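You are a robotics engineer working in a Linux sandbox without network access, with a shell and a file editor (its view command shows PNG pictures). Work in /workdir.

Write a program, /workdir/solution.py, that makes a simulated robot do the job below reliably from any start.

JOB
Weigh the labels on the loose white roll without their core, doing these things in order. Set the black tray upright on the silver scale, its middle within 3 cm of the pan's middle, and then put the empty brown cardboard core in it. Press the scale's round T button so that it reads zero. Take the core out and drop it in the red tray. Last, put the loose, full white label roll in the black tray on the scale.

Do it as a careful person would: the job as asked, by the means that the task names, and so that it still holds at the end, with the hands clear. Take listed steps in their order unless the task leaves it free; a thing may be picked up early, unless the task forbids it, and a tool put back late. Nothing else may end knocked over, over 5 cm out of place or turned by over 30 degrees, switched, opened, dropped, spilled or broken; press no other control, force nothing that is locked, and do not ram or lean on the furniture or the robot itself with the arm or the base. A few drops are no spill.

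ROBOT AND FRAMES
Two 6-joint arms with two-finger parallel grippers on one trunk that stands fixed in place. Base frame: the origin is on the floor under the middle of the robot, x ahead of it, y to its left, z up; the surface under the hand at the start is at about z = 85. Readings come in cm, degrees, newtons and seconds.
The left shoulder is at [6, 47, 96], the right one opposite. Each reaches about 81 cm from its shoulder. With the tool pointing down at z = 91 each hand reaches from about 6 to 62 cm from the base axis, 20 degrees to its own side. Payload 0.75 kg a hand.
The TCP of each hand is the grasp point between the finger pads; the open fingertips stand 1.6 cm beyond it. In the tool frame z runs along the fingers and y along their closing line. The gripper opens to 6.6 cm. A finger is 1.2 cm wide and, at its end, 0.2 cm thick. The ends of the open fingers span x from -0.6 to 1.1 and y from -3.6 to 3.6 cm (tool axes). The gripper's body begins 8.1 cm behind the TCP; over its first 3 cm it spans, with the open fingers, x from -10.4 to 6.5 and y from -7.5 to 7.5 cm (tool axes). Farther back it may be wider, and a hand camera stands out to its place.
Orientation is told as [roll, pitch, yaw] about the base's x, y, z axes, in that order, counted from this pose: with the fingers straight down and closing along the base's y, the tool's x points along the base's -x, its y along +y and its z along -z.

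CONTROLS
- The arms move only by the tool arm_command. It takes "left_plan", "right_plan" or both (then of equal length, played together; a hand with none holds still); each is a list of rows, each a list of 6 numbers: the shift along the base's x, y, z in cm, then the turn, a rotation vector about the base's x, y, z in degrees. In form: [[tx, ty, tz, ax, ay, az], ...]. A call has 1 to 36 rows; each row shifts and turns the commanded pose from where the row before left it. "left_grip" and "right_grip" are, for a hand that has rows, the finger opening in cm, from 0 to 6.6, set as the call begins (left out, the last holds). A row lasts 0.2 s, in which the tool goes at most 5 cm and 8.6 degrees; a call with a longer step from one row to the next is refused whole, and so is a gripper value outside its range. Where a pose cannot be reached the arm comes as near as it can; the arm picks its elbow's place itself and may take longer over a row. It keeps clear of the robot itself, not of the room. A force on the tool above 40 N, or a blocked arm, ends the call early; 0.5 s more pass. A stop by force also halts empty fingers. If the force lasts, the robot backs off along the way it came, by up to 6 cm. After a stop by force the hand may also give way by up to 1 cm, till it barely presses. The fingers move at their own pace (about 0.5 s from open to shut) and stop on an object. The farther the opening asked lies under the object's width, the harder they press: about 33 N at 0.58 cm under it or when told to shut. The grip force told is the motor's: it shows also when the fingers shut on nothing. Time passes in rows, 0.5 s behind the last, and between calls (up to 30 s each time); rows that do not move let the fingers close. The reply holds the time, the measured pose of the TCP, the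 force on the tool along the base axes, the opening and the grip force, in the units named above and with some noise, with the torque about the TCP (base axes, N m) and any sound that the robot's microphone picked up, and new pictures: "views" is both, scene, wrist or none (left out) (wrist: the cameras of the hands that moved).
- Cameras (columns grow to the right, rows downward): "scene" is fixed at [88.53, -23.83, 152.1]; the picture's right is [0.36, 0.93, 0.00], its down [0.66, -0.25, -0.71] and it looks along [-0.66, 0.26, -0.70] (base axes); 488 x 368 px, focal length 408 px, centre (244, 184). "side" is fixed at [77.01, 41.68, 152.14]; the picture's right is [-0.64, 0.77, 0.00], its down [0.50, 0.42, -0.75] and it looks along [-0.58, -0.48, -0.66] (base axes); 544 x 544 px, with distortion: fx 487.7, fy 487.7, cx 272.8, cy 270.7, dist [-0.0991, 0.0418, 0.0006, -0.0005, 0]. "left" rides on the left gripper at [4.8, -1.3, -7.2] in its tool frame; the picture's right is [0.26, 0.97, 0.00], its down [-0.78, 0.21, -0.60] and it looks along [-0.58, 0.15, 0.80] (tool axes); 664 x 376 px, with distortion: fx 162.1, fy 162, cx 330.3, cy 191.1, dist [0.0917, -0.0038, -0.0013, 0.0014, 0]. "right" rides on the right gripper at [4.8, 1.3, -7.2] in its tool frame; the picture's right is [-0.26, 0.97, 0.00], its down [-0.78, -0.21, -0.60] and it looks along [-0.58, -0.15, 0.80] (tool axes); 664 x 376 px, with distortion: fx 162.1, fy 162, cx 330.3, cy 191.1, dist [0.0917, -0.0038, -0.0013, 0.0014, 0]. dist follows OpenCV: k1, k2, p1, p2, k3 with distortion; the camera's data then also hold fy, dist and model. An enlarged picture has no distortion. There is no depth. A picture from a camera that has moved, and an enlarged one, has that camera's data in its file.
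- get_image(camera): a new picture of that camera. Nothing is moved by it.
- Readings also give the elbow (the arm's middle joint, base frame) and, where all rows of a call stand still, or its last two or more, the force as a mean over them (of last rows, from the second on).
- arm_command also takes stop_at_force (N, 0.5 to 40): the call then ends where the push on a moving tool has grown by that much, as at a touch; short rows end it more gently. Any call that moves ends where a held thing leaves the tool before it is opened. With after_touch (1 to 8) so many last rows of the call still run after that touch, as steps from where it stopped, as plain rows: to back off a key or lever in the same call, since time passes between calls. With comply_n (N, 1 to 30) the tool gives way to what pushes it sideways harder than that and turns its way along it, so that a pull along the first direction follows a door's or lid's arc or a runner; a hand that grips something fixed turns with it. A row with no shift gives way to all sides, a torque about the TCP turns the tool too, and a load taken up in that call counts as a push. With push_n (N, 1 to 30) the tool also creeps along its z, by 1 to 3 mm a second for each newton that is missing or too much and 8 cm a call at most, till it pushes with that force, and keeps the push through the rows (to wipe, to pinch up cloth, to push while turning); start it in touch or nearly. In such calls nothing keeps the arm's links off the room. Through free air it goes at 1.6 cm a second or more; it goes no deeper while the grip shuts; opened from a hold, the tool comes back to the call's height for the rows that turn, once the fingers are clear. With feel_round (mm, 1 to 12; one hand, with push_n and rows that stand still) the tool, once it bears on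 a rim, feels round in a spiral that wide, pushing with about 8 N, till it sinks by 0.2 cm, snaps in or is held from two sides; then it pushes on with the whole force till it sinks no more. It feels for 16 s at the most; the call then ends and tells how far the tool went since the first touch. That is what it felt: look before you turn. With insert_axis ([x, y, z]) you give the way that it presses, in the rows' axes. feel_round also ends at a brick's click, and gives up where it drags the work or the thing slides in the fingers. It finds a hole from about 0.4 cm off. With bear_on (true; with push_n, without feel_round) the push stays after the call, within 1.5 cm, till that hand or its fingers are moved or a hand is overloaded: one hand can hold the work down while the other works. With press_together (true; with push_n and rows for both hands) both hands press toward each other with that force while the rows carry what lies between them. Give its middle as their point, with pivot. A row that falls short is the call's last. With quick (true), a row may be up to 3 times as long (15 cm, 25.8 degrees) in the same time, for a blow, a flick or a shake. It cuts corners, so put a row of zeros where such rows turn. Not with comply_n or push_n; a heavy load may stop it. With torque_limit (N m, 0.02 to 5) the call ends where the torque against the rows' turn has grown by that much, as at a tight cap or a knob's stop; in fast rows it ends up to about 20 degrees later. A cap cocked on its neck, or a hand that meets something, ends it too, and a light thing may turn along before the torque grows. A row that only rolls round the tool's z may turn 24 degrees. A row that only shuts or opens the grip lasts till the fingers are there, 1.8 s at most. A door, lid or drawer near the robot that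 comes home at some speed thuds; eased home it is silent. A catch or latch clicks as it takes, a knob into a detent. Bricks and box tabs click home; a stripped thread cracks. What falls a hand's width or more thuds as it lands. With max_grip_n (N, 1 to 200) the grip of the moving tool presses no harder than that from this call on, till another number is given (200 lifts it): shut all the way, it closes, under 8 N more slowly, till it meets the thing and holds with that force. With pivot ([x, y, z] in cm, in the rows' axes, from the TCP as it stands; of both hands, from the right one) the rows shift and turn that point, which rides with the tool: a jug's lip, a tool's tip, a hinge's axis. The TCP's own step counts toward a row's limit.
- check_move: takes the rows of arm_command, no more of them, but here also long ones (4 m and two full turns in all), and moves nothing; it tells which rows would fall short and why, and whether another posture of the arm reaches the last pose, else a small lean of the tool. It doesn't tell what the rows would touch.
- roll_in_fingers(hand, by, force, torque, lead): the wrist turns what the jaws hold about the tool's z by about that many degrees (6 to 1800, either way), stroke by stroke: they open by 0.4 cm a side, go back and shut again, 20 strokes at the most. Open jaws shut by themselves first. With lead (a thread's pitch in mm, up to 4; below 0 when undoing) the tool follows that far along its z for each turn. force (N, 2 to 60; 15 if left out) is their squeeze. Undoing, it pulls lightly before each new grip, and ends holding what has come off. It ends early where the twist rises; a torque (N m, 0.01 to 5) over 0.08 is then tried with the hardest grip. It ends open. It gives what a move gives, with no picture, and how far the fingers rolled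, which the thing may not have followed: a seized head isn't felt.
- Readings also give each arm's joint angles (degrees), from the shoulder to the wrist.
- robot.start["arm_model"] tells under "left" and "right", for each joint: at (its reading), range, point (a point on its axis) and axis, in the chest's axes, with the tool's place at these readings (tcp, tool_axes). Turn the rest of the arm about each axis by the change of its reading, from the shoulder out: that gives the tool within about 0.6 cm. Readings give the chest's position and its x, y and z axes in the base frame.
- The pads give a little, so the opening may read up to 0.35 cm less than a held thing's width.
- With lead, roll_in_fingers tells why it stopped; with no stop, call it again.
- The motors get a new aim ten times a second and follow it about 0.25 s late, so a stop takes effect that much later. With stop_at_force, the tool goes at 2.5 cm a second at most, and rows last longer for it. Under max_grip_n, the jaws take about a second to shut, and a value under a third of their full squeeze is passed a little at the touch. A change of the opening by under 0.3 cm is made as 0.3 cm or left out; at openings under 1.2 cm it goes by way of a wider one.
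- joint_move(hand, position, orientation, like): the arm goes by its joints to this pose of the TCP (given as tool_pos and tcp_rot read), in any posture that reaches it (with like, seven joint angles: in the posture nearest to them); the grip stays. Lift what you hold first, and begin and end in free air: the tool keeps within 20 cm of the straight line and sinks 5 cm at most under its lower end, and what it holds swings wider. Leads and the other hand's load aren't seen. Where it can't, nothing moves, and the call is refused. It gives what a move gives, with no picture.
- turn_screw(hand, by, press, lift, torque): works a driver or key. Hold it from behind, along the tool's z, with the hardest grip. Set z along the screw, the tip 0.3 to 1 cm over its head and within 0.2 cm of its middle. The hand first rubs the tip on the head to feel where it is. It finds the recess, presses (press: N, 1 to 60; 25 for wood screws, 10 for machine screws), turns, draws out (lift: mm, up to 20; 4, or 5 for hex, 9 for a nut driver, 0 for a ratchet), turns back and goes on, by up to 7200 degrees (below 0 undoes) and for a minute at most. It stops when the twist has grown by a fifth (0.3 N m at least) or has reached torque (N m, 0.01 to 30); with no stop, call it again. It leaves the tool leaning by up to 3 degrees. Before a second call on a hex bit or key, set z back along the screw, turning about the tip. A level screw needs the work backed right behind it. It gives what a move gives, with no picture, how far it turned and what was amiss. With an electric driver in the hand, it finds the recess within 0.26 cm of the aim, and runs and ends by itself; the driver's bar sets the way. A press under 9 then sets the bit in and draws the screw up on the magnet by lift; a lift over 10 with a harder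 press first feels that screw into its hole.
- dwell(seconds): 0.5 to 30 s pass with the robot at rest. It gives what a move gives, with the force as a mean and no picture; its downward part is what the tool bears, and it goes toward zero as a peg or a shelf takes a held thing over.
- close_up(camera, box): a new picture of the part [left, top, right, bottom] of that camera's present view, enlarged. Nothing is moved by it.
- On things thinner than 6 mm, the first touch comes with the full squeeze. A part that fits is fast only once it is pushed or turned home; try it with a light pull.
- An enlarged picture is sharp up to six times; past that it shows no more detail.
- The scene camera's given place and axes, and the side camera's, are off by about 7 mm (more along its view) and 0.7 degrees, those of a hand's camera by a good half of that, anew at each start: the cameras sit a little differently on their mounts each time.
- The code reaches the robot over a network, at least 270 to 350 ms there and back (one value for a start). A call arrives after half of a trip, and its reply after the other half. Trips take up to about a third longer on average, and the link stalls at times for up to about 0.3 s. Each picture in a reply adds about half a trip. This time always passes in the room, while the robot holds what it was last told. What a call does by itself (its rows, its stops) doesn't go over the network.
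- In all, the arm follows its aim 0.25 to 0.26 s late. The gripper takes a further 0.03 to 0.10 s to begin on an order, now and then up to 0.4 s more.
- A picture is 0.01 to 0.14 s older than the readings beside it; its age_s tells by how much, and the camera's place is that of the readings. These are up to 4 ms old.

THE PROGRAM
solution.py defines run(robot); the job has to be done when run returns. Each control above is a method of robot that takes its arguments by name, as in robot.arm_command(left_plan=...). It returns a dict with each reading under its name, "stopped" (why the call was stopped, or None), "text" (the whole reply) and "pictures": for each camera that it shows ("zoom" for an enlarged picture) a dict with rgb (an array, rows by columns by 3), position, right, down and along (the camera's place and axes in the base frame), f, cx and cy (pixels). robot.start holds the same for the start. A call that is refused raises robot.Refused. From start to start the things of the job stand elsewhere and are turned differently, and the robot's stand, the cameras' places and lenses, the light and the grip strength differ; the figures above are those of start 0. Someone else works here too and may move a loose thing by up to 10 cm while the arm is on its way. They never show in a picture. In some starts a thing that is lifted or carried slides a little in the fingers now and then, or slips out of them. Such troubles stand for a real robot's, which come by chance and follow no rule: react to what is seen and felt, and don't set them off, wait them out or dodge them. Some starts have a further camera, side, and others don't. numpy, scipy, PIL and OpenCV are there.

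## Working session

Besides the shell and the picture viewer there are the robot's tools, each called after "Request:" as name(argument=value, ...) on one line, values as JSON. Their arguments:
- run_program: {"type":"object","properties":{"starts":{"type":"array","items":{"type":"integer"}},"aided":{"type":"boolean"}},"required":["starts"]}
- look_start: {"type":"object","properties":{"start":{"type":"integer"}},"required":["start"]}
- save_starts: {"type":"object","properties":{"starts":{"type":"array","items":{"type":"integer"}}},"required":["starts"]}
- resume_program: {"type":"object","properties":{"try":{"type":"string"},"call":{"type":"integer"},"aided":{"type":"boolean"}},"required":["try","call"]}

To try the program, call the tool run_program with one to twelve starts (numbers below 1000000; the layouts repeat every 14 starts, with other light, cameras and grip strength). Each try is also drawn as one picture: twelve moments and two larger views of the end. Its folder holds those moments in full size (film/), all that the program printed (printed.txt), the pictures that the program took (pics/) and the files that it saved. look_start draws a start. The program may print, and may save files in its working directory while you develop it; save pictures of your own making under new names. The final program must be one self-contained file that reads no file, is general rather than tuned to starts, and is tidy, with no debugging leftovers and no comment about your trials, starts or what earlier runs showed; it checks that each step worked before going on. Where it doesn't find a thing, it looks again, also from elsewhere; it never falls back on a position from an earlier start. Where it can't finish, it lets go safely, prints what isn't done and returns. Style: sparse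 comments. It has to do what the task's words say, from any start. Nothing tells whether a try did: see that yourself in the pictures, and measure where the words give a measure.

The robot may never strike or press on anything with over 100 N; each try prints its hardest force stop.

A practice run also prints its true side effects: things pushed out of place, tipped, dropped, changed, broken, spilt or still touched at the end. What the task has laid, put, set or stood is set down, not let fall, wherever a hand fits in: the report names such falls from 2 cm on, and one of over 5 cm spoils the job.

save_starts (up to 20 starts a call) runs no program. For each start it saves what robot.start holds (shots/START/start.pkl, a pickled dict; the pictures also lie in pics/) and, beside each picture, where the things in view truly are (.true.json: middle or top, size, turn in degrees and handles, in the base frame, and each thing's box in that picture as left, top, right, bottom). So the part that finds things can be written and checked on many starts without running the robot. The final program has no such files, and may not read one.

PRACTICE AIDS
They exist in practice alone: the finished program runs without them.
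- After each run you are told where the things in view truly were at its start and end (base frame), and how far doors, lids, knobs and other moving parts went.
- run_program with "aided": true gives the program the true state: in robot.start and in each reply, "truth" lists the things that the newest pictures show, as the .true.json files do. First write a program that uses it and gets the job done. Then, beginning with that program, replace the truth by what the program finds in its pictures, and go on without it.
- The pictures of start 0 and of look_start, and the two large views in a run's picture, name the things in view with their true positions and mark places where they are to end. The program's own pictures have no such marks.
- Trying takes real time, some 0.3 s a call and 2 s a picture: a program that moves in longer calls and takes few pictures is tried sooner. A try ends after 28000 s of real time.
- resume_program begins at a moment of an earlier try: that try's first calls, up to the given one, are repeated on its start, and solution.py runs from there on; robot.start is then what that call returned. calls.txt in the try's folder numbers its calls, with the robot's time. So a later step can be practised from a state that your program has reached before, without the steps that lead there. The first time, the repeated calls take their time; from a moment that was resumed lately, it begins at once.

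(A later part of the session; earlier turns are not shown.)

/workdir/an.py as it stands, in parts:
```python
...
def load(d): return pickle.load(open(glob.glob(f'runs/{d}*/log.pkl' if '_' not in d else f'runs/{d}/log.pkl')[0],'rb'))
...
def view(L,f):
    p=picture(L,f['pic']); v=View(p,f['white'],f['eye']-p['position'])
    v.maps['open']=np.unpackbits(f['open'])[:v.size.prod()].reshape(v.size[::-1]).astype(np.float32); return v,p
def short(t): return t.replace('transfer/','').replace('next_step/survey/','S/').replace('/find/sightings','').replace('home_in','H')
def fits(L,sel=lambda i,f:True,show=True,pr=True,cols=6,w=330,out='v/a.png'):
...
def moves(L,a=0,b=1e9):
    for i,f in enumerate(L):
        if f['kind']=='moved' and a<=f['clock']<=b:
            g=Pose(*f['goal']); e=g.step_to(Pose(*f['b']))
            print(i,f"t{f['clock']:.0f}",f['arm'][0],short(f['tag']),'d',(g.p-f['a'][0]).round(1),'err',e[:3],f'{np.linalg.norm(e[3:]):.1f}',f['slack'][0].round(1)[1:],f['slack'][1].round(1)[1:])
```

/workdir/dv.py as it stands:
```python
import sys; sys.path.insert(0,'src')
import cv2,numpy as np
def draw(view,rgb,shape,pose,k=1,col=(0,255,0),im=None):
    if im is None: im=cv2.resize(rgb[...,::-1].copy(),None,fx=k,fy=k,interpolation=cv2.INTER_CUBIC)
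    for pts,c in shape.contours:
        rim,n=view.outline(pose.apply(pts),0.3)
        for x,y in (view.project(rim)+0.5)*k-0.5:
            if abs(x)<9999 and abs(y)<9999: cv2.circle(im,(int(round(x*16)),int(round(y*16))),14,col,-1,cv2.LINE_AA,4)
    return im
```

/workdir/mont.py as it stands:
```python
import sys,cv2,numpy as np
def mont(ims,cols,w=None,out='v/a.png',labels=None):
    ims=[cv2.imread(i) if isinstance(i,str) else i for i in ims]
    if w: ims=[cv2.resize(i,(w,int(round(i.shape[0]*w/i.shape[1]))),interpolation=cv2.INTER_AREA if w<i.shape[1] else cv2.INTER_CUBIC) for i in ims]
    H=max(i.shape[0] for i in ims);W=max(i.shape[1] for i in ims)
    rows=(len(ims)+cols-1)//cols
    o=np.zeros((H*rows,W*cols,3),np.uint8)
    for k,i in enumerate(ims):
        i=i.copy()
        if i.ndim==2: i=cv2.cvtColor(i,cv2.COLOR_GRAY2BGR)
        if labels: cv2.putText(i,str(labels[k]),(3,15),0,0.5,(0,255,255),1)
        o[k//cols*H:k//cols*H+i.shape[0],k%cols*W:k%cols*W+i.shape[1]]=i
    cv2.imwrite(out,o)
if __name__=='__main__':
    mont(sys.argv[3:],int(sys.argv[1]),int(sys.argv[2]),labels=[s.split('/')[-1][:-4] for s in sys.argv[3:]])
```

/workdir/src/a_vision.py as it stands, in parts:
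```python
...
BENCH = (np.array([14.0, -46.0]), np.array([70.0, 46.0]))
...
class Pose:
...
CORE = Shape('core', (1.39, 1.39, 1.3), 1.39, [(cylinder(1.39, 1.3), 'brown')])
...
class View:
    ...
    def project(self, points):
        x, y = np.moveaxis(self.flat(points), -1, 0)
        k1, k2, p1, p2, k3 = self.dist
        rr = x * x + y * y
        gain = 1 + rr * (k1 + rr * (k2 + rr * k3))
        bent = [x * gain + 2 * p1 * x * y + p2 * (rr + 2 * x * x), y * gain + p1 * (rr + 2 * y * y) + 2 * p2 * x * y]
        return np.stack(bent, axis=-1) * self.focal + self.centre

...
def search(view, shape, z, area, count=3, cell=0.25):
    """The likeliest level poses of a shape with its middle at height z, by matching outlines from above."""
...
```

Request:
run_program(starts=[12,6,9], aided=true)

```text
start 12: the program ran to its end; ended at 241 s after 162 calls; force stops 0; side effects: none; picture: runs/009_start12/film.png
truly, at the start (base frame, cm): weighing tray middle [33.8, 12.6, 86.1], turned 136.0 degrees; parts scale pan top [54.8, 5.0, 86.8], turned -90.0 degrees; empty label core middle [45.6, -22.6, 86.3], turned 33.0 degrees; parts scale tare button middle [44.4, -0.5, 86.9], slid to -0.0 (shut 0.0, open 0.2); reject tray middle [34.0, -9.0, 86.1], turned -90.0 degrees; spare label roll middle [32.1, 28.3, 86.3], turned -10.0 degrees; 1000 microfarad 16 volt radial capacitor middle [34.0, -6.4, 86.0], turned 0.0 degrees; 1000 microfarad 16 volt radial capacitor middle [34.0, -9.0, 86.0], turned 8.0 degrees; 1000 microfarad 16 volt radial capacitor middle [34.0, -11.6, 86.0], turned 16.0 degrees; printer switch middle [58.3, 21.7, 91.3], slid to 0.0 (shut 0.0, open 1.4); parts scale middle [53.0, 5.0, 85.9], turned -90.0 degrees; tester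 cover middle [56.4, -12.8, 92.0], turned to -0.0 degrees (shut 0.0, open 100.0); print key middle [58.1, 28.5, 90.7], slid to -0.0 (shut 0.0, open 0.2); tester start key middle [55.8, -21.5, 90.2], slid to -0.0 (shut 0.0, open 0.2); label printer middle [61.1, 25.0, 87.7], turned -90.0 degrees; tester switch middle [55.5, -26.3, 90.8], slid to 0.0 (shut 0.0, open 1.4)
truly, at the end (base frame, cm): weighing tray middle [55.3, 4.8, 87.9], turned 148.0 degrees; parts scale pan top [54.8, 5.0, 86.8], turned -90.0 degrees; empty label core middle [35.6, -12.8, 87.2], turned 12.0 degrees; parts scale tare button middle [44.4, -0.5, 86.9], slid to -0.0 (shut 0.0, open 0.2); reject tray middle [34.5, -9.7, 86.1], turned -90.0 degrees; spare label roll middle [55.5, 4.9, 88.5], turned -27.0 degrees; 1000 microfarad 16 volt radial capacitor middle [34.0, -11.2, 86.0], turned 18.0 degrees; 1000 microfarad 16 volt radial capacitor middle [34.3, -9.3, 86.1], turned 8.0 degrees; 1000 microfarad 16 volt radial capacitor middle [34.3, -6.7, 86.1], turned 0.0 degrees; tester switch middle [55.5, -26.3, 90.8], slid to 0.0 (shut 0.0, open 1.4); tester start key middle [55.8, -21.5, 90.2], slid to -0.0 (shut 0.0, open 0.2); print key middle [58.1, 28.5, 90.7], slid to -0.0 (shut 0.0, open 0.2); printer switch middle [58.3, 21.7, 91.3], slid to 0.0 (shut 0.0, open 1.4); tester cover middle [56.4, -12.8, 92.0], turned to -0.0 degrees (shut 0.0, open 100.0); tester dial middle [61.8, -22.5, 90.9], turned to 0.0 degrees (shut 0.0, open 120.0); label printer middle [61.1, 25.0, 87.7], turned -90.0 degrees
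truly, parts that move: parts scale tare button slides from 0 (shut) to 2 (open) mm: -0 at the start, -0 to 2 on the way, -0 at the end; printer switch slides from 0 (shut) to 14 (open) mm: 0 at the start, 0 to 0 on the way, 0 at the end; tester cover turns from 0 (shut) to 100 (open) degrees: -0 at the start, -0 to -0 on the way, -0 at the end; print key slides from 0 (shut) to 2 (open) mm: -0 at the start, -0 to -0 on the way, -0 at the end; tester start key slides from 0 (shut) to 2 (open) mm: -0 at the start, -0 to -0 on the way, -0 at the end; tester switch slides from 0 (shut) to 14 (open) mm: 0 at the start, 0 to 0 on the way, 0 at the end; printer lid turns from 0 (shut) to 100 (open) degrees: -0 at the start, -0 to -0 on the way, -0 at the end; tester dial turns from 0 (shut) to 120 (open) degrees: 0 at the start, 0 to 0 on the way, 0 at the end
Next: set the black tray on the scale
  plan black tray left az -44 lean 21 twist 14 wall [-0.01 -3.88] off [0. 0. 0.] t 9.2
Next: put the core in the black tray
  plan core right az 60 lean 48 twist -10 wall [-0.14 -0.25] off [ 1.4  -0.47 -0.36] t 52.8
Next: zero the scale
Next: drop the core in the red tray
  plan core right az 45 lean 42 twist -15 wall [-0.16 -0.16] off [ 1.56 -0.4  -0.39] t 126.6
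Next: put the label roll in the black tray
  plan label roll left az -60 lean 35 twist -10 wall [-0.07  0.13] off [ 2.04  0.54 -0.2 ] t 165.6
Trouble: stopped in row 6 (left hand): the held thing left the tool; the commanded pose is now the measured one
Next: put the label roll in the black tray
  plan label roll left az -60 lean 35 twist -10 wall [-0.07  0.13] off [ 1.41 -0.   -0.29] t 197.7
Done: the roll is weighed without its core.
cpu 13 clock 239 calls 162

start 6: the program ran to its end; ended at 278 s after 195 calls; force stops 2, the hardest at 40 N; side effects: none; picture: runs/009_start6/film.png
truly, at the start (base frame, cm): weighing tray middle [40.2, 25.4, 86.1], turned -34.0 degrees; parts scale pan top [54.8, -5.0, 86.8], turned -90.0 degrees; empty label core middle [41.6, -30.4, 86.3], turned -34.0 degrees; parts scale tare button middle [44.4, -10.5, 86.9], slid to -0.0 (shut 0.0, open 0.2); reject tray middle [34.0, -19.0, 86.1], turned -90.0 degrees; spare label roll middle [34.3, 5.6, 86.3], turned -70.0 degrees; 1000 microfarad 16 volt radial capacitor middle [34.0, -16.4, 86.0], turned 0.0 degrees; 1000 microfarad 16 volt radial capacitor middle [34.0, -19.0, 86.0], turned 8.0 degrees; 1000 microfarad 16 volt radial capacitor middle [34.0, -21.6, 86.0], turned 16.0 degrees; tester cover middle [56.4, -22.8, 92.0], turned to -0.0 degrees (shut 0.0, open 100.0); parts scale middle [53.0, -5.0, 85.9], turned -90.0 degrees; tester start key middle [55.8, -31.5, 90.2], slid to -0.0 (shut 0.0, open 0.2); printer switch middle [58.3, 11.7, 91.3], slid to 0.0 (shut 0.0, open 1.4); tester switch middle [55.5, -36.3, 90.8], slid to 0.0 (shut 0.0, open 1.4); print key middle [58.1, 18.5, 90.7], slid to -0.0 (shut 0.0, open 0.2); tester dial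 middle [61.8, -32.5, 90.9], turned to 0.0 degrees (shut 0.0, open 120.0)
truly, at the end (base frame, cm): weighing tray middle [55.4, -5.8, 87.9], turned -113.0 degrees; parts scale pan top [54.8, -5.0, 86.8], turned -90.0 degrees; empty label core middle [33.1, -26.6, 86.3], turned -4.0 degrees; parts scale tare button middle [44.4, -10.5, 86.9], slid to -0.0 (shut 0.0, open 0.2); reject tray middle [34.6, -19.7, 86.1], turned -90.0 degrees; spare label roll middle [34.3, 5.6, 86.3], turned -70.0 degrees; 1000 microfarad 16 volt radial capacitor middle [34.4, -21.8, 86.1], turned 16.0 degrees; 1000 microfarad 16 volt radial capacitor middle [34.4, -19.3, 86.1], turned 8.0 degrees; 1000 microfarad 16 volt radial capacitor middle [34.4, -16.7, 86.1], turned 0.0 degrees; tester switch middle [56.5, -34.7, 90.8], slid to 0.0 (shut 0.0, open 1.4); tester start key middle [57.4, -29.9, 90.2], slid to -0.0 (shut 0.0, open 0.2); tester cover middle [59.2, -21.4, 92.0], turned to -0.0 degrees (shut 0.0, open 100.0); print key middle [58.1, 18.5, 90.7], slid to -0.0 (shut 0.0, open 0.2); tester dial middle [63.2, -31.7, 90.9], turned to 0.0 degrees (shut 0.0, open 120.0); lot card middle [57.0, 52.0, 85.0], turned -90.0 degrees; printer switch middle [58.3, 11.7, 91.3], slid to 0.0 (shut 0.0, open 1.4)
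truly, parts that move: parts scale tare button slides from 0 (shut) to 2 (open) mm: -0 at the start, -0 to 2 on the way, -0 at the end; tester cover turns from 0 (shut) to 100 (open) degrees: -0 at the start, -0 to -0 on the way, -0 at the end; tester start key slides from 0 (shut) to 2 (open) mm: -0 at the start, -0 to -0 on the way, -0 at the end; printer switch slides from 0 (shut) to 14 (open) mm: 0 at the start, 0 to 0 on the way, 0 at the end; tester switch slides from 0 (shut) to 14 (open) mm: 0 at the start, 0 to 0 on the way, 0 at the end; print key slides from 0 (shut) to 2 (open) mm: -0 at the start, -0 to -0 on the way, -0 at the end; tester dial turns from 0 (shut) to 120 (open) degrees: 0 at the start, 0 to 0 on the way, 0 at the end; printer lid turns from 0 (shut) to 100 (open) degrees: -0 at the start, -0 to -0 on the way, -0 at the end
Next: set the black tray on the scale
  plan black tray left az 58 lean 42 twist -78 wall [5.38 0.22] off [0. 0. 0.] t 9.0
Next: put the core in the black tray
  plan core right az 15 lean 28 twist -5 wall [-0.07 -0.02] off [ 0.23 -1.56  0.22] t 55.7
Next: zero the scale
Next: drop the core in the red tray
  plan core right az 15 lean 28 twist 15 wall [-0.07 -0.02] off [ 0.73  0.47 -0.82] t 127.1
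Next: drop the core in the red tray
  plan core right az 30 lean 35 twist 20 wall [-0.13 -0.07] off [ 0.87 -0.31 -0.32] t 164.1
Trouble: the core has moved
Next: drop the core in the red tray
  plan core right az 30 lean 35 twist 20 wall [-0.13 -0.07] off [ 0.87 -0.31 -0.32] t 186.1
Trouble: the core has moved
Next: drop the core in the red tray
  plan core right az 30 lean 35 twist 20 wall [-0.13 -0.07] off [ 0.87 -0.31 -0.32] t 203.7
Trouble: the core has moved
Next: drop the core in the red tray
  plan core right az 30 lean 35 twist 20 wall [-0.13 -0.07] off [ 0.87 -0.31 -0.32] t 223.5
Trouble: stopped in row 19 (right hand): the force on the tool passed its limit at 40 N (the readings are from after the stop); the commanded pose is now the measured one
Next: drop the core in the red tray
  plan core right az 15 lean 28 twist 15 wall [-0.07 -0.02] off [ 0.87 -0.31 -0.32] t 239.1
Trouble: the core has moved
Next: drop the core in the red tray
  plan core right az 30 lean 42 twist -10 wall [-0.19 -0.11] off [ 0.87 -0.31 -0.32] t 262.7
Trouble: stopped in row 19 (right hand): the force on the tool passed its limit at 40 N (the readings are from after the stop); the commanded pose is now the measured one
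cpu 29 clock 278 calls 195

start 9: the program ran to its end; ended at 213 s after 142 calls; force stops 0; side effects: none; picture: runs/009_start9/film.png
truly, at the start (base frame, cm): weighing tray middle [38.0, 18.0, 86.1], turned -90.0 degrees; parts scale pan top [49.8, 0.0, 86.8], turned -90.0 degrees; empty label core middle [33.8, -23.8, 86.3], turned -58.0 degrees; parts scale tare button middle [39.4, -5.5, 86.9], slid to -0.0 (shut 0.0, open 0.2); reject tray middle [29.0, -14.0, 86.1], turned -90.0 degrees; spare label roll middle [29.9, 21.5, 86.3], turned -100.0 degrees; 1000 microfarad 16 volt radial capacitor middle [29.0, -14.0, 86.0], turned 8.0 degrees; 1000 microfarad 16 volt radial capacitor middle [29.0, -11.4, 86.0], turned 0.0 degrees; 1000 microfarad 16 volt radial capacitor middle [29.0, -16.6, 86.0], turned 16.0 degrees; tester cover middle [51.4, -17.8, 92.0], turned to -0.0 degrees (shut 0.0, open 100.0); tester start key middle [50.8, -26.5, 90.2], slid to -0.0 (shut 0.0, open 0.2); parts scale middle [48.0, 0.0, 85.9], turned -90.0 degrees; tester switch middle [50.5, -31.3, 90.8], slid to 0.0 (shut 0.0, open 1.4); printer switch middle [53.3, 16.7, 91.3], slid to 0.0 (shut 0.0, open 1.4); tester dial middle [56.8, -27.5, 90.9], turned to 0.0 degrees (shut 0.0, open 120.0); capacitor tester middle [56.0, -24.0, 90.0], turned -90.0 degrees
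truly, at the end (base frame, cm): weighing tray middle [49.5, 0.0, 87.9], turned -112.0 degrees; parts scale pan top [49.8, 0.0, 86.8], turned -90.0 degrees; empty label core middle [31.3, -18.3, 86.7], turned -39.0 degrees; parts scale tare button middle [39.4, -5.5, 86.9], slid to -0.0 (shut 0.0, open 0.2); reject tray middle [29.2, -14.4, 86.1], turned -91.0 degrees; spare label roll middle [49.6, 0.1, 88.5], turned -100.0 degrees; 1000 microfarad 16 volt radial capacitor middle [28.9, -16.2, 86.1], turned 17.0 degrees; 1000 microfarad 16 volt radial capacitor middle [29.2, -14.3, 86.1], turned 8.0 degrees; 1000 microfarad 16 volt radial capacitor middle [29.2, -11.7, 86.1], turned 0.0 degrees; tester switch middle [50.5, -31.3, 90.8], slid to 0.0 (shut 0.0, open 1.4); tester start key middle [50.8, -26.5, 90.2], slid to -0.0 (shut 0.0, open 0.2); tester cover middle [51.4, -17.8, 92.0], turned to -0.0 degrees (shut 0.0, open 100.0); print key middle [53.1, 23.5, 90.7], slid to -0.0 (shut 0.0, open 0.2); tester dial middle [56.8, -27.5, 90.9], turned to 0.0 degrees (shut 0.0, open 120.0); printer switch middle [53.3, 16.7, 91.3], slid to 0.0 (shut 0.0, open 1.4); capacitor tester middle [56.0, -24.0, 90.0], turned -90.0 degrees
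truly, parts that move: parts scale tare button slides from 0 (shut) to 2 (open) mm: -0 at the start, -0 to 2 on the way, -0 at the end; tester cover turns from 0 (shut) to 100 (open) degrees: -0 at the start, -0 to -0 on the way, -0 at the end; tester start key slides from 0 (shut) to 2 (open) mm: -0 at the start, -0 to -0 on the way, -0 at the end; tester switch slides from 0 (shut) to 14 (open) mm: 0 at the start, 0 to 0 on the way, 0 at the end; printer switch slides from 0 (shut) to 14 (open) mm: 0 at the start, 0 to 0 on the way, 0 at the end; tester dial turns from 0 (shut) to 120 (open) degrees: 0 at the start, 0 to 0 on the way, 0 at the end; print key slides from 0 (shut) to 2 (open) mm: -0 at the start, -0 to -0 on the way, -0 at the end; printer lid turns from 0 (shut) to 100 (open) degrees: -0 at the start, -0 to -0 on the way, -0 at the end
Next: set the black tray on the scale
  plan black tray left az 1 lean 21 twist -21 wall [ 5.38 -0.01] off [0. 0. 0.] t 9.4
Next: put the core in the black tray
  plan core right az 45 lean 28 twist 5 wall [-0.05 -0.05] off [ 0.82  1.27 -0.6 ] t 59.3
Next: zero the scale
Next: drop the core in the red tray
  plan core right az 30 lean 28 twist 10 wall [-0.06 -0.03] off [ 0.74  1.01 -0.74] t 130.4
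Next: put the label roll in the black tray
  plan label roll left az -45 lean 28 twist 5 wall [-0.05  0.05] off [ 0.86  0.49 -0.32] t 170.0
Done: the roll is weighed without its core.
cpu 11 clock 210 calls 142
```

```bash
cd /workdir && python3 -c "
from an import *
L=load('009_start6'); fits(L,lambda i,f:127<f['clock']<187 and (f['shape']=='core' or 'spot' in f['tag']),cols=6,w=320); moves(L,146,160)
for d in ('009_start6','009_start12','009_start9'):
  L=load(d)
  for i,f in enumerate(L):
    if f['kind']=='fit' and f['shape']=='red tray' and 'spot' in f['tag']: print(d,i,round(f['share'],2),f['pose'][0]-f['T']['centre'],f['guess'][0]-f['T']['centre'],Pose(*f['pose']).yaw,Pose(*f['pose']).tilt)
"
```

```text
182 t127 S/find/unmoved scene core 0.78 [-0.42  0.05 -0.05] tilt 0
187 t134 H/confirm/find/unmoved scene core 0.69 [-0.38  0.   -0.05] tilt 0
189 t136 H/spot/match right core 0.82 [ 0.95 -0.21 -0.51] tilt 4
193 t138 H/spot/match right core 0.79 [ 0.59 -0.22 -0.23] tilt 3
195 t140 H/spot/match right core 0.77 [ 0.57 -0.23 -0.21] tilt 3
199 t142 H/spot/match right core 0.90 [ 0.55 -0.1  -0.37] tilt 1
208 t154 spot/match right red tray 0.70 [ 0.79  0.04 -0.74] tilt 2
229 t164 S/find/unmoved scene core 0.00 [22.07 19.61  2.15] tilt 0
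230 t164 S/find/unmoved side core 0.00 [22.07 19.61  2.15] tilt 0
232 t164 S/match zoom core 0.06 [23.43  0.53 -0.  ] tilt 0
233 t164 S/match zoom core 0.07 [23.25  0.57  0.  ] tilt 25
234 t164 S/match zoom core 0.02 [23.19  0.52  0.  ] tilt 32
235 t164 S/match zoom core 0.06 [23.43  0.5   0.  ] tilt 22
236 t164 S/match zoom core 0.01 [23.54  0.49  0.  ] tilt 26
237 t164 S/match zoom core 0.01 [23.34  0.33  0.  ] tilt 22
238 t164 S/match zoom core 0.06 [23.36  0.46  0.  ] tilt 20
239 t164 S/match zoom core 0.05 [23.42  0.62 -0.  ] tilt 30
240 t164 S/match zoom core 0.09 [23.33  0.47 -0.  ] tilt 28
241 t164 S/match zoom core 0.02 [23.48  0.21  0.  ] tilt 79
242 t164 S/match zoom core 0.01 [23.42  0.48 -0.  ] tilt 79
243 t164 S/match zoom core 0.06 [23.36  0.49 -0.  ] tilt 72
244 t164 S/match zoom core 0.01 [23.09  0.47 -0.  ] tilt 79
246 t164 S/match zoom core 0.22 [20.43  3.02 -0.  ] tilt 0
247 t164 S/match zoom core 0.33 [20.34  3.12  0.  ] tilt 40
248 t164 S/match zoom core 0.34 [20.35  3.13 -0.  ] tilt 40
249 t164 S/match zoom core 0.29 [20.43  3.33  0.  ] tilt 53
250 t164 S/match zoom core 0.32 [20.28  3.28 -0.  ] tilt 42
251 t164 S/match zoom core 0.45 [20.08  2.94  0.  ] tilt 37
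252 t164 S/match zoom core 0.21 [20.28  3.1  -0.  ] tilt 43
253 t164 S/match zoom core 0.30 [20.4   3.32 -0.  ] tilt 35
254 t164 S/match zoom core 0.34 [20.34  3.18 -0.  ] tilt 43
255 t164 S/match zoom core 0.47 [20.14  2.91  0.  ] tilt 63
256 t164 S/match zoom core 0.23 [20.24  3.27 -0.  ] tilt 87
257 t164 S/match zoom core 0.32 [20.35  3.12  0.  ] tilt 83
258 t164 S/match zoom core 0.22 [20.54  3.21 -0.  ] tilt 76
260 t164 S/match zoom core 0.08 [32.78 -2.07 -0.  ] tilt 0
261 t164 S/match zoom core 0.55 [32.23 -2.21 -0.  ] tilt 42
262 t164 S/match zoom core 0.52 [32.24 -2.74  0.  ] tilt 65
263 t164 S/match zoom core 0.54 [32.24 -2.39  0.  ] tilt 57
264 t164 S/match zoom core 0.46 [32.2  -1.81  0.  ] tilt 53
265 t164 S/match zoom core 0.53 [32.2 -3.   0. ] tilt 53
266 t164 S/match zoom core 0.54 [32.2  -2.87  0.  ] tilt 53
267 t164 S/match zoom core 0.49 [32.23 -1.71  0.  ] tilt 70
268 t164 S/match zoom core 0.55 [32.23 -2.39  0.  ] tilt 54
269 t164 S/match zoom core 0.54 [32.27 -2.75  0.  ] tilt 62
270 t164 S/match zoom core 0.43 [32.22 -1.39  0.  ] tilt 76
271 t164 S/match zoom core 0.41 [32.24 -2.45  0.  ] tilt 88
272 t164 S/match zoom core 0.47 [32.23 -2.64  0.  ] tilt 72
274 t164 S/match zoom core 0.22 [20.49  6.5  -0.  ] tilt 0
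275 t164 S/match zoom core 0.41 [20.35  6.67  0.  ] tilt 40
276 t164 S/match zoom core 0.33 [20.37  6.36 -0.  ] tilt 42
277 t164 S/match zoom core 0.22 [20.36  6.38 -0.  ] tilt 51
278 t164 S/match zoom core 0.22 [20.27  6.49 -0.  ] tilt 45
279 t164 S/match zoom core 0.38 [20.1   6.68  0.  ] tilt 39
280 t164 S/match zoom core 0.25 [20.32  6.57  0.  ] tilt 39
281 t164 S/match zoom core 0.22 [20.19  6.69  0.  ] tilt 32
282 t164 S/match zoom core 0.36 [20.37  6.57  0.  ] tilt 44
283 t164 S/match zoom core 0.43 [20.16  6.73  0.  ] tilt 62
284 t164 S/match zoom core 0.25 [20.19  6.48 -0.  ] tilt 86
285 t164 S/match zoom core 0.30 [20.22  6.68  0.  ] tilt 83
286 t164 S/match zoom core 0.30 [20.22  6.37 -0.  ] tilt 78
288 t164 S/match zoom core 0.39 [31.75  9.08  0.  ] tilt 0
289 t164 S/match zoom core 0.62 [32.27  8.29  0.  ] tilt 44
290 t164 S/match zoom core 0.59 [32.23  8.34  0.  ] tilt 58
291 t164 S/match zoom core 0.57 [32.23  8.3   0.  ] tilt 54
292 t164 S/match zoom core 0.37 [31.78  9.05  0.  ] tilt 33
293 t164 S/match zoom core 0.53 [32.21  8.78  0.  ] tilt 52
294 t164 S/match zoom core 0.51 [32.21  9.19  0.  ] tilt 53
295 t164 S/match zoom core 0.62 [32.26  8.37  0.  ] tilt 55
296 t164 S/match zoom core 0.61 [32.25  8.34  0.  ] tilt 57
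297 t164 S/match zoom core 0.49 [32.21  9.13  0.  ] tilt 53
298 t164 S/match zoom core 0.39 [31.79  9.07  0.  ] tilt 88
299 t164 S/match zoom core 0.49 [32.25  8.63  0.  ] tilt 87
300 t164 S/match zoom core 0.37 [31.75  9.07  0.  ] tilt 86
305 t177 H/confirm/find/unmoved scene core 0.00 [32.26  8.29  0.  ] tilt 0
307 t177 H/confirm/find/unmoved side core 0.10 [31.95  7.9   0.  ] tilt 0
309 t177 H/confirm/match zoom core 0.13 [21.85  0.58 -0.  ] tilt 0
310 t177 H/confirm/match zoom core 0.08 [21.7   1.24  0.  ] tilt 50
311 t177 H/confirm/match zoom core 0.13 [21.87  1.31 -0.  ] tilt 58
312 t177 H/confirm/match zoom core 0.15 [21.88  0.98  0.  ] tilt 35
313 t177 H/confirm/match zoom core 0.22 [21.88  0.94 -0.  ] tilt 34
314 t177 H/confirm/match zoom core 0.22 [21.75  0.87  0.  ] tilt 45
315 t177 H/confirm/match zoom core 0.13 [21.94  0.66 -0.  ] tilt 45
316 t177 H/confirm/match zoom core 0.07 [21.38  1.19  0.  ] tilt 37
317 t177 H/confirm/match zoom core 0.28 [21.4   0.88 -0.  ] tilt 43
318 t177 H/confirm/match zoom core 0.13 [21.87  1.33 -0.  ] tilt 86
319 t177 H/confirm/match zoom core 0.09 [21.93  1.16  0.  ] tilt 61
320 t177 H/confirm/match zoom core 0.17 [21.42  0.76  0.  ] tilt 61
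321 t177 H/confirm/match zoom core 0.08 [21.88  0.69 -0.  ] tilt 69
323 t177 H/confirm/match zoom core 0.55 [-0.32  0.36 -0.  ] tilt 0
324 t177 H/confirm/match zoom core 0.67 [-0.04  0.35 -0.  ] tilt 37
325 t177 H/confirm/match zoom core 0.66 [-0.25  0.35 -0.  ] tilt 59
326 t177 H/confirm/match zoom core 0.10 [ 0.16  0.51 -0.  ] tilt 46
327 t177 H/confirm/match zoom core 0.83 [-0.27  0.36 -0.  ] tilt 28
328 t177 H/confirm/match zoom core 0.80 [-0.2   0.35 -0.  ] tilt 49
329 t177 H/confirm/match zoom core 0.80 [-0.27  0.36  0.  ] tilt 28
330 t177 H/confirm/match zoom core 0.15 [-0.15  0.07 -0.  ] tilt 50
331 t177 H/confirm/match zoom core 0.70 [-0.26  0.37 -0.  ] tilt 58
332 t177 H/confirm/match zoom core 0.63 [ 0.14  0.34 -0.  ] tilt 75
333 t177 H/confirm/match zoom core 0.60 [-0.21  0.38  0.  ] tilt 89
334 t177 H/confirm/match zoom core 0.75 [-0.38  0.34  0.  ] tilt 88
335 t177 H/confirm/match zoom core 0.21 [ 0.07  0.53 -0.  ] tilt 76
347 t186 S/find/unmoved scene core 0.39 [ 0.07  0.3  -0.  ] tilt 0
349 t186 S/find/unmoved side core 0.47 [-0.84  0.28  0.  ] tilt 0
351 t186 S/match zoom core 0.01 [23.73  0.58  0.  ] tilt 0
352 t186 S/match zoom core 0.02 [23.94  0.93  0.  ] tilt 34
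353 t186 S/match zoom core 0.01 [23.75  0.97  0.  ] tilt 37
354 t186 S/match zoom core 0.00 [23.78  1.11  0.  ] tilt 39
355 t186 S/match zoom core 0.01 [23.48  0.94  0.  ] tilt 38
356 t186 S/match zoom core 0.03 [23.49  0.59  0.  ] tilt 39
357 t186 S/match zoom core 0.00 [23.85  0.9   0.  ] tilt 26
358 t186 S/match zoom core 0.00 [24.05  1.2   0.  ] tilt 36
359 t186 S/match zoom core 0.01 [23.6   0.76 -0.  ] tilt 40
360 t186 S/match zoom core 0.01 [23.68  1.29 -0.  ] tilt 89
361 t186 S/match zoom core 0.03 [23.78  0.74  0.  ] tilt 76
362 t186 S/match zoom core 0.03 [23.67  0.79  0.  ] tilt 69
363 t186 S/match zoom core 0.00 [23.7   0.92  0.  ] tilt 75
365 t186 S/match zoom core 0.25 [20.59  3.22 -0.  ] tilt 0
366 t186 S/match zoom core 0.38 [20.72  3.24 -0.  ] tilt 35
367 t186 S/match zoom core 0.26 [20.6   3.33 -0.  ] tilt 29
368 t186 S/match zoom core 0.18 [20.67  3.37  0.  ] tilt 59
369 t186 S/match zoom core 0.23 [20.73  3.3  -0.  ] tilt 42
370 t186 S/match zoom core 0.48 [20.52  3.24  0.  ] tilt 36
371 t186 S/match zoom core 0.31 [20.52  3.06 -0.  ] tilt 38
372 t186 S/match zoom core 0.20 [20.74  3.21  0.  ] tilt 51
373 t186 S/match zoom core 0.28 [20.59  3.25 -0.  ] tilt 33
374 t186 S/match zoom core 0.37 [20.71  3.25  0.  ] tilt 77
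375 t186 S/match zoom core 0.20 [20.74  3.28 -0.  ] tilt 87
376 t186 S/match zoom core 0.41 [20.87  3.11 -0.  ] tilt 83
377 t186 S/match zoom core 0.21 [20.71  3.23 -0.  ] tilt 76
379 t186 S/match zoom core 0.37 [32.37  9.03  0.  ] tilt 0
380 t186 S/match zoom core 0.61 [32.86  8.26  0.  ] tilt 50
381 t186 S/match zoom core 0.59 [32.87  8.28  0.  ] tilt 58
382 t186 S/match zoom core 0.62 [32.86  8.26  0.  ] tilt 59
383 t186 S/match zoom core 0.38 [32.48  8.95  0.  ] tilt 44
384 t186 S/match zoom core 0.55 [32.83  8.78  0.  ] tilt 53
385 t186 S/match zoom core 0.23 [32.32  8.55  0.  ] tilt 37
386 t186 S/match zoom core 0.60 [32.88  8.26  0.  ] tilt 70
387 t186 S/match zoom core 0.61 [32.85  8.27  0.  ] tilt 63
388 t186 S/match zoom core 0.53 [32.83  8.97  0.  ] tilt 53
389 t186 S/match zoom core 0.34 [32.49  8.85  0.  ] tilt 82
390 t186 S/match zoom core 0.57 [32.85  8.34  0.  ] tilt 86
391 t186 S/match zoom core 0.40 [32.32  9.04  0.  ] tilt 88
393 t186 S/match zoom core 0.10 [32.   -2.15  0.  ] tilt 0
394 t186 S/match zoom core 0.53 [32.51 -2.33 -0.  ] tilt 48
395 t186 S/match zoom core 0.49 [32.5  -2.88  0.  ] tilt 64
396 t186 S/match zoom core 0.55 [32.51 -2.52  0.  ] tilt 50
397 t186 S/match zoom core 0.54 [32.47 -2.8   0.  ] tilt 53
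398 t186 S/match zoom core 0.53 [32.47 -2.82  0.  ] tilt 53
399 t186 S/match zoom core 0.53 [32.49 -2.43  0.  ] tilt 53
400 t186 S/match zoom core 0.48 [32.53 -2.17  0.  ] tilt 66
401 t186 S/match zoom core 0.49 [32.51 -2.64  0.  ] tilt 63
402 t186 S/match zoom core 0.49 [32.54 -2.77  0.  ] tilt 62
403 t186 S/match zoom core 0.10 [32.01 -2.44 -0.  ] tilt 86
404 t186 S/match zoom core 0.40 [32.52 -2.58  0.  ] tilt 88
405 t186 S/match zoom core 0.43 [32.52 -1.99  0.  ] tilt 76
407 t186 S/match zoom core 0.09 [20.79  5.62 -0.  ] tilt 0
408 t186 S/match zoom core 0.29 [20.89  5.65  0.  ] tilt 45
409 t186 S/match zoom core 0.25 [20.87  5.65 -0.  ] tilt 43
410 t186 S/match zoom core 0.11 [20.85  5.69  0.  ] tilt 53
411 t186 S/match zoom core 0.25 [20.9   5.74 -0.  ] tilt 48
412 t186 S/match zoom core 0.28 [20.59  5.65  0.  ] tilt 37
413 t186 S/match zoom core 0.20 [20.9   5.67 -0.  ] tilt 48
414 t186 S/match zoom core 0.23 [20.88  5.69 -0.  ] tilt 49
415 t186 S/match zoom core 0.28 [20.87  5.52  0.  ] tilt 43
416 t186 S/match zoom core 0.15 [20.84  5.65  0.  ] tilt 73
417 t186 S/match zoom core 0.18 [20.87  5.58 -0.  ] tilt 87
418 t186 S/match zoom core 0.09 [20.79  5.65  0.  ] tilt 86
419 t186 S/match zoom core 0.25 [20.89  5.57 -0.  ] tilt 83
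202 t148 r settle d [-0.1  0.2  4.1] err [0.26 0.31 0.11] 0.7 [-1. -1.] [1. 1.]
204 t152 r transfer d [-19.5 -15.8  -1.9] err [-0.34 -0.09  0.36] 0.8 [1. 1.] [ 1. -1.]
206 t153 r settle d [ 0.3  0.1 -0.4] err [-0.02 -0.14  0.18] 0.1 [ 1. -1.] [-1.   0.7]
210 t156 r settle d [-0.1  1.2 -1.3] err [0.12 0.06 0.21] 0.3 [-1.   0.7] [-1.  1.]
212 t157 r set_down d [ 0.4 -1.  -1.7] err [-0.09  0.24  0.22] 0.2 [-1.  1.] [-1. -1.]
009_start6 208 0.7 [ 0.79  0.04 -0.74] [ 0.5  -0.01 -0.32] 92.2254904114531 1.5369121240716335
009_start12 212 0.82 [0.52 0.52 0.04] [ 0.66  0.56 -0.2 ] 89.207804823547 1.578090813388322
009_start9 219 0.68 [ 0.47 -0.56 -0.75] [ 0.55 -0.61 -0.32] 89.88173178788138 3.247277972405412
```

View /workdir/v/a.png

```text
read_image /workdir/v/a.png failed: ret.returncode=1, ret.stderr=b'convert: the picture is 1920x6757 pixels; each side may be at most 4096\n'
```

```bash
cd /workdir && python3 - <<'E'
from an import *
L=load('009_start6'); fits(L,lambda i,f:i in(199,208,232,255,261,289,327,347),pr=False,cols=4,w=440)
f=L[229]; v,p=view(L,f); f2=L[230]; v2,p2=view(L,f2)
a=cv2.imread('v/a.png')
ims=[]
for v,p in((v,p),(v2,p2)):
    c=v.project(np.array([45,-22,86.])).astype(int); sl=np.s_[max(0,c[1]-90):c[1]+90,max(0,c[0]-110):c[0]+110]
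    ims+=[cv2.resize(p['rgb'][sl][...,::-1],(440,360)),cv2.resize((v.maps['brown'][sl]*255).astype(np.uint8),(440,360))]
    print([(round(s,2),q.p) for s,q in search(v,CORE,86.3,BENCH,8)],v.white)
mont(ims,4,440,out='v/b.png'); cv2.imwrite('v/a.png',np.vstack([a,cv2.imread('v/b.png')]))
E
```

```text
[(np.float64(0.37), array([ 56.25, -25.75,  86.3 ])), (np.float64(0.21), array([ 50. , -29. ,  86.3])), (np.float64(0.2), array([ 54.5 , -27.75,  86.3 ]))] [239.13 231.97 212.4 ]
[(np.float64(0.55), array([ 53.5, -23.5,  86.3])), (np.float64(0.45), array([ 53.5, -21. ,  86.3])), (np.float64(0.43), array([ 65.5 , -28.75,  86.3 ])), (np.float64(0.42), array([ 65.25, -17.5 ,  86.3 ])), (np.float64(0.29), array([ 65. , -20.5,  86.3])), (np.float64(0.25), array([ 56.5, -20. ,  86.3])), (np.float64(0.23), array([ 65.  , -24.75,  86.3 ]))] [253.73 253.58 253.32]
```

View /workdir/v/a.png

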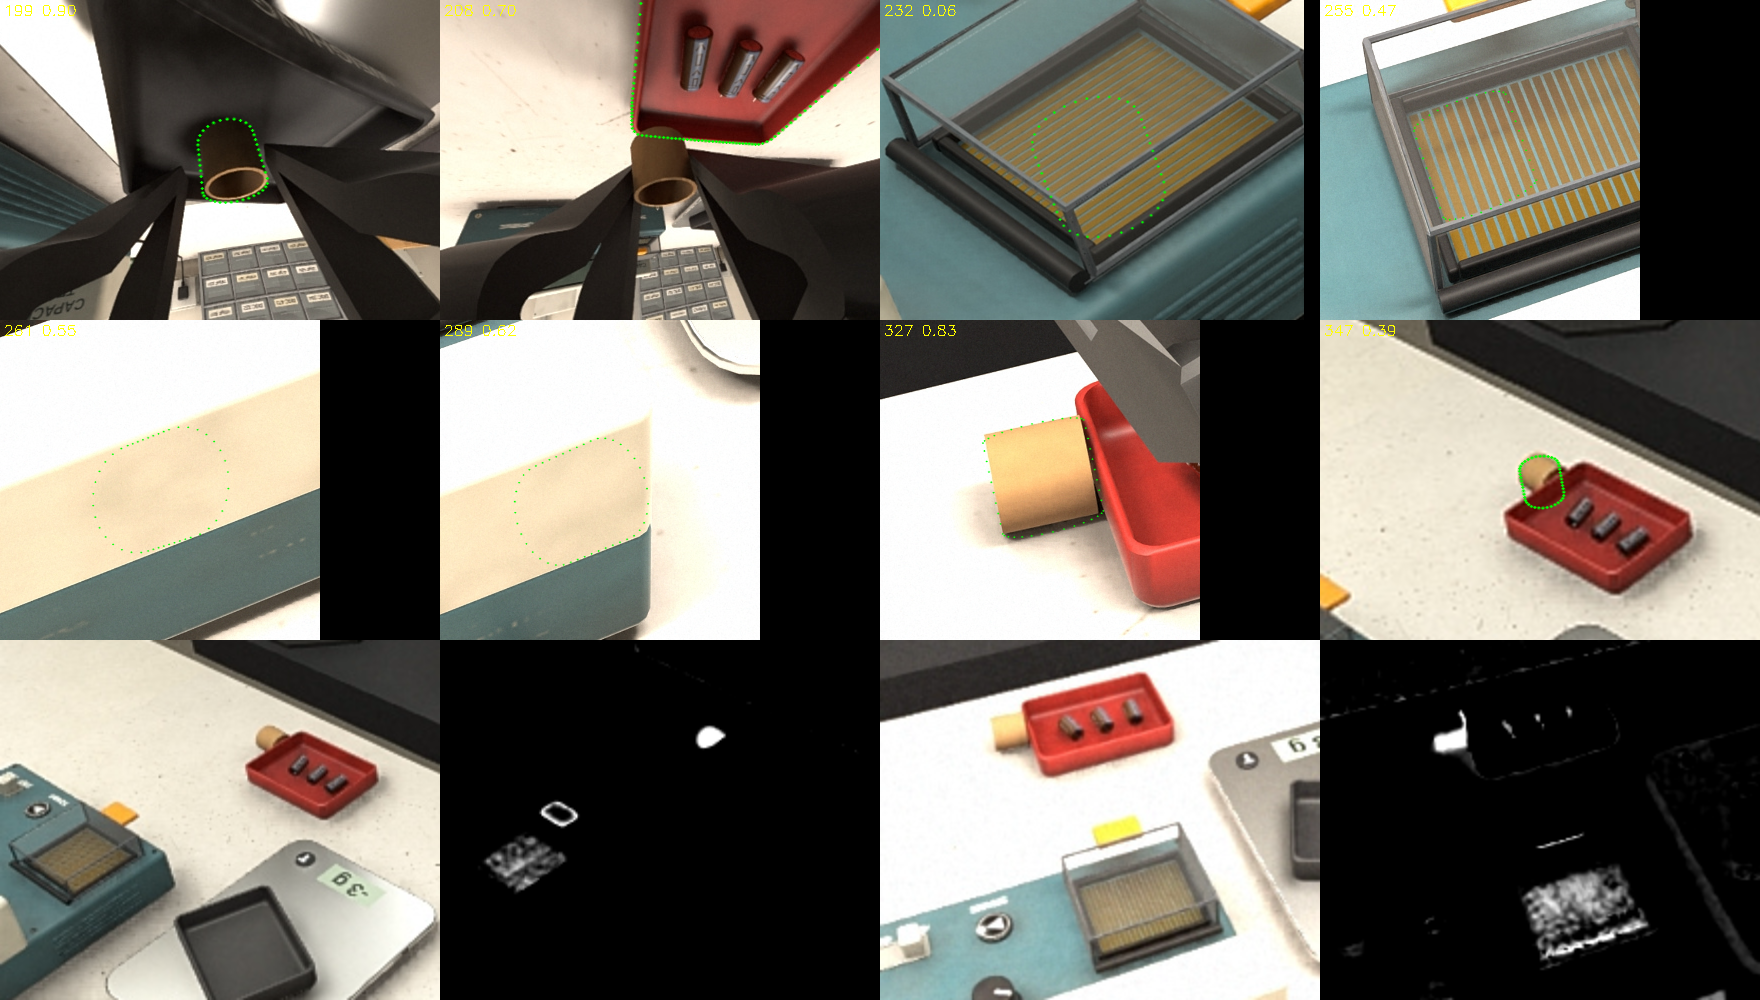

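```bash
cd /workdir && python3 - <<'E'
from an import *
for d in ('008_start1','009_start6','009_start12','009_start9'):
  L=load(d)
  for i,f in enumerate(L):
    if f['kind']=='fit' and f['shape']=='red tray' and 'spot' in f['tag']:
        r=L[f['pic'][0]]; c=np.array(r['T']['empty label core']['centre']); b=np.array(r['T']['reject tray']['centre']); h=f['pic'][1]
        p0=np.array(r[h+'_tool_pos']); print(d,'core-bin at look',c-b,'tool-core',p0-c,r['T']['empty label core']['foot_top_z'])
        for q in L[i:i+14]:
            if q['kind']=='arm_command': print('   ',q['n'],short(q['tag']),np.array(q[h+'_tool_pos'])-p0+c-b,q[h+'_finger_gap'],q[h+'_force'],q['stopped'], [l for l in q['text'].split('\n') if 'sound' in l or 'heard' in l])
        break
E
```

```text
008_start1 core-bin at look [ 1.8 -3.6  4.4] tool-core [ 0.54 -0.72  0.96] [89.2, 91.9]
    106 settle/_move/move [ 1.69 -3.49  3.64] 2.66 [0.7, 1.8, 6.8] None []
    107 set_down/_move/move [ 1.56 -3.21  1.86] 2.66 [2.5, 1.0, 7.3] None []
    108 set_down/grip [ 1.6  -3.21  1.85] 3.65 [2.8, 2.0, 1.5] None []
    109 withdraw/settle/_move/move [ 1.48 -3.08  4.83] 3.65 [-0.7, 0.4, -10.5] None []
    110 withdraw/_move/move [ 1.02 -3.98  9.86] 3.65 [1.6, -0.4, -10.1] None []
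    111 withdraw/park/_move/move [ -5.62 -17.69  17.3 ] 3.65 [0.2, 1.9, -8.3] None []
009_start6 core-bin at look [ 2.3 -4.5  4.9] tool-core [0.47 0.51 0.66] [89.7, 92.4]
    103 settle/_move/move [ 2.27 -3.25  3.78] 2.64 [-4.2, -5.2, 3.8] None []
    104 set_down/_move/move [ 2.62 -4.01  2.29] 2.64 [-0.7, 2.4, 12.1] None []
    105 set_down/grip [ 2.66 -4.01  2.3 ] 3.64 [0.3, -1.0, 1.4] None []
    106 withdraw/settle/_move/move [ 2.61 -4.24  4.83] 3.64 [-0.6, 0.0, -10.4] None []
    107 withdraw/_move/move [ 1.77 -4.59 10.22] 3.64 [1.1, 0.6, -10.7] None []
    108 withdraw/park/_move/move [-10.4  -14.26  17.31] 3.64 [0.9, 0.8, -8.5] None []
009_start12 core-bin at look [ 1.5 -4.1  4.5] tool-core [0.91 0.69 0.95] [89.2, 91.9]
    106 settle/_move/move [ 1.15 -3.43  3.1 ] 2.37 [-6.3, -10.0, 2.6] None []
    107 set_down/_move/move [ 1.64 -3.85  1.88] 2.37 [-0.6, 2.9, 5.9] None []
    108 set_down/grip [ 1.64 -3.85  1.87] 3.39 [-1.0, -1.5, 0.1] None []
    109 withdraw/settle/_move/move [ 1.7  -3.63  4.62] 3.39 [0.8, -0.9, -9.0] None []
    110 withdraw/_move/move [ 0.22 -4.79  9.98] 3.39 [1.2, -0.7, -9.6] None []
    111 withdraw/park/_move/move [-10.74 -24.61  16.8 ] 3.39 [1.3, 2.2, -9.1] None []
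009_start9 core-bin at look [ 2.1 -4.2  4.8] tool-core [ 0.63 -0.2   0.78] [89.6, 92.2]
    107 settle/_move/move [ 1.86 -3.33  3.31] 2.7 [2.4, 0.1, 6.5] None []
    108 set_down/_move/move [ 2.18 -4.08  1.91] 2.7 [0.5, 2.6, 7.1] None []
    109 set_down/grip [ 2.22 -4.12  1.88] 3.7 [2.0, -0.1, 1.8] None []
    110 withdraw/settle/_move/move [ 2.39 -3.94  5.1 ] 3.7 [-0.3, -0.3, -9.9] None []
    111 withdraw/_move/move [ 1.36 -5.01  9.85] 3.7 [1.5, 0.0, -8.7] None []
    112 withdraw/park/_move/move [ -5.68 -18.28  17.15] 3.7 [0.9, 1.6, -7.3] None []
```

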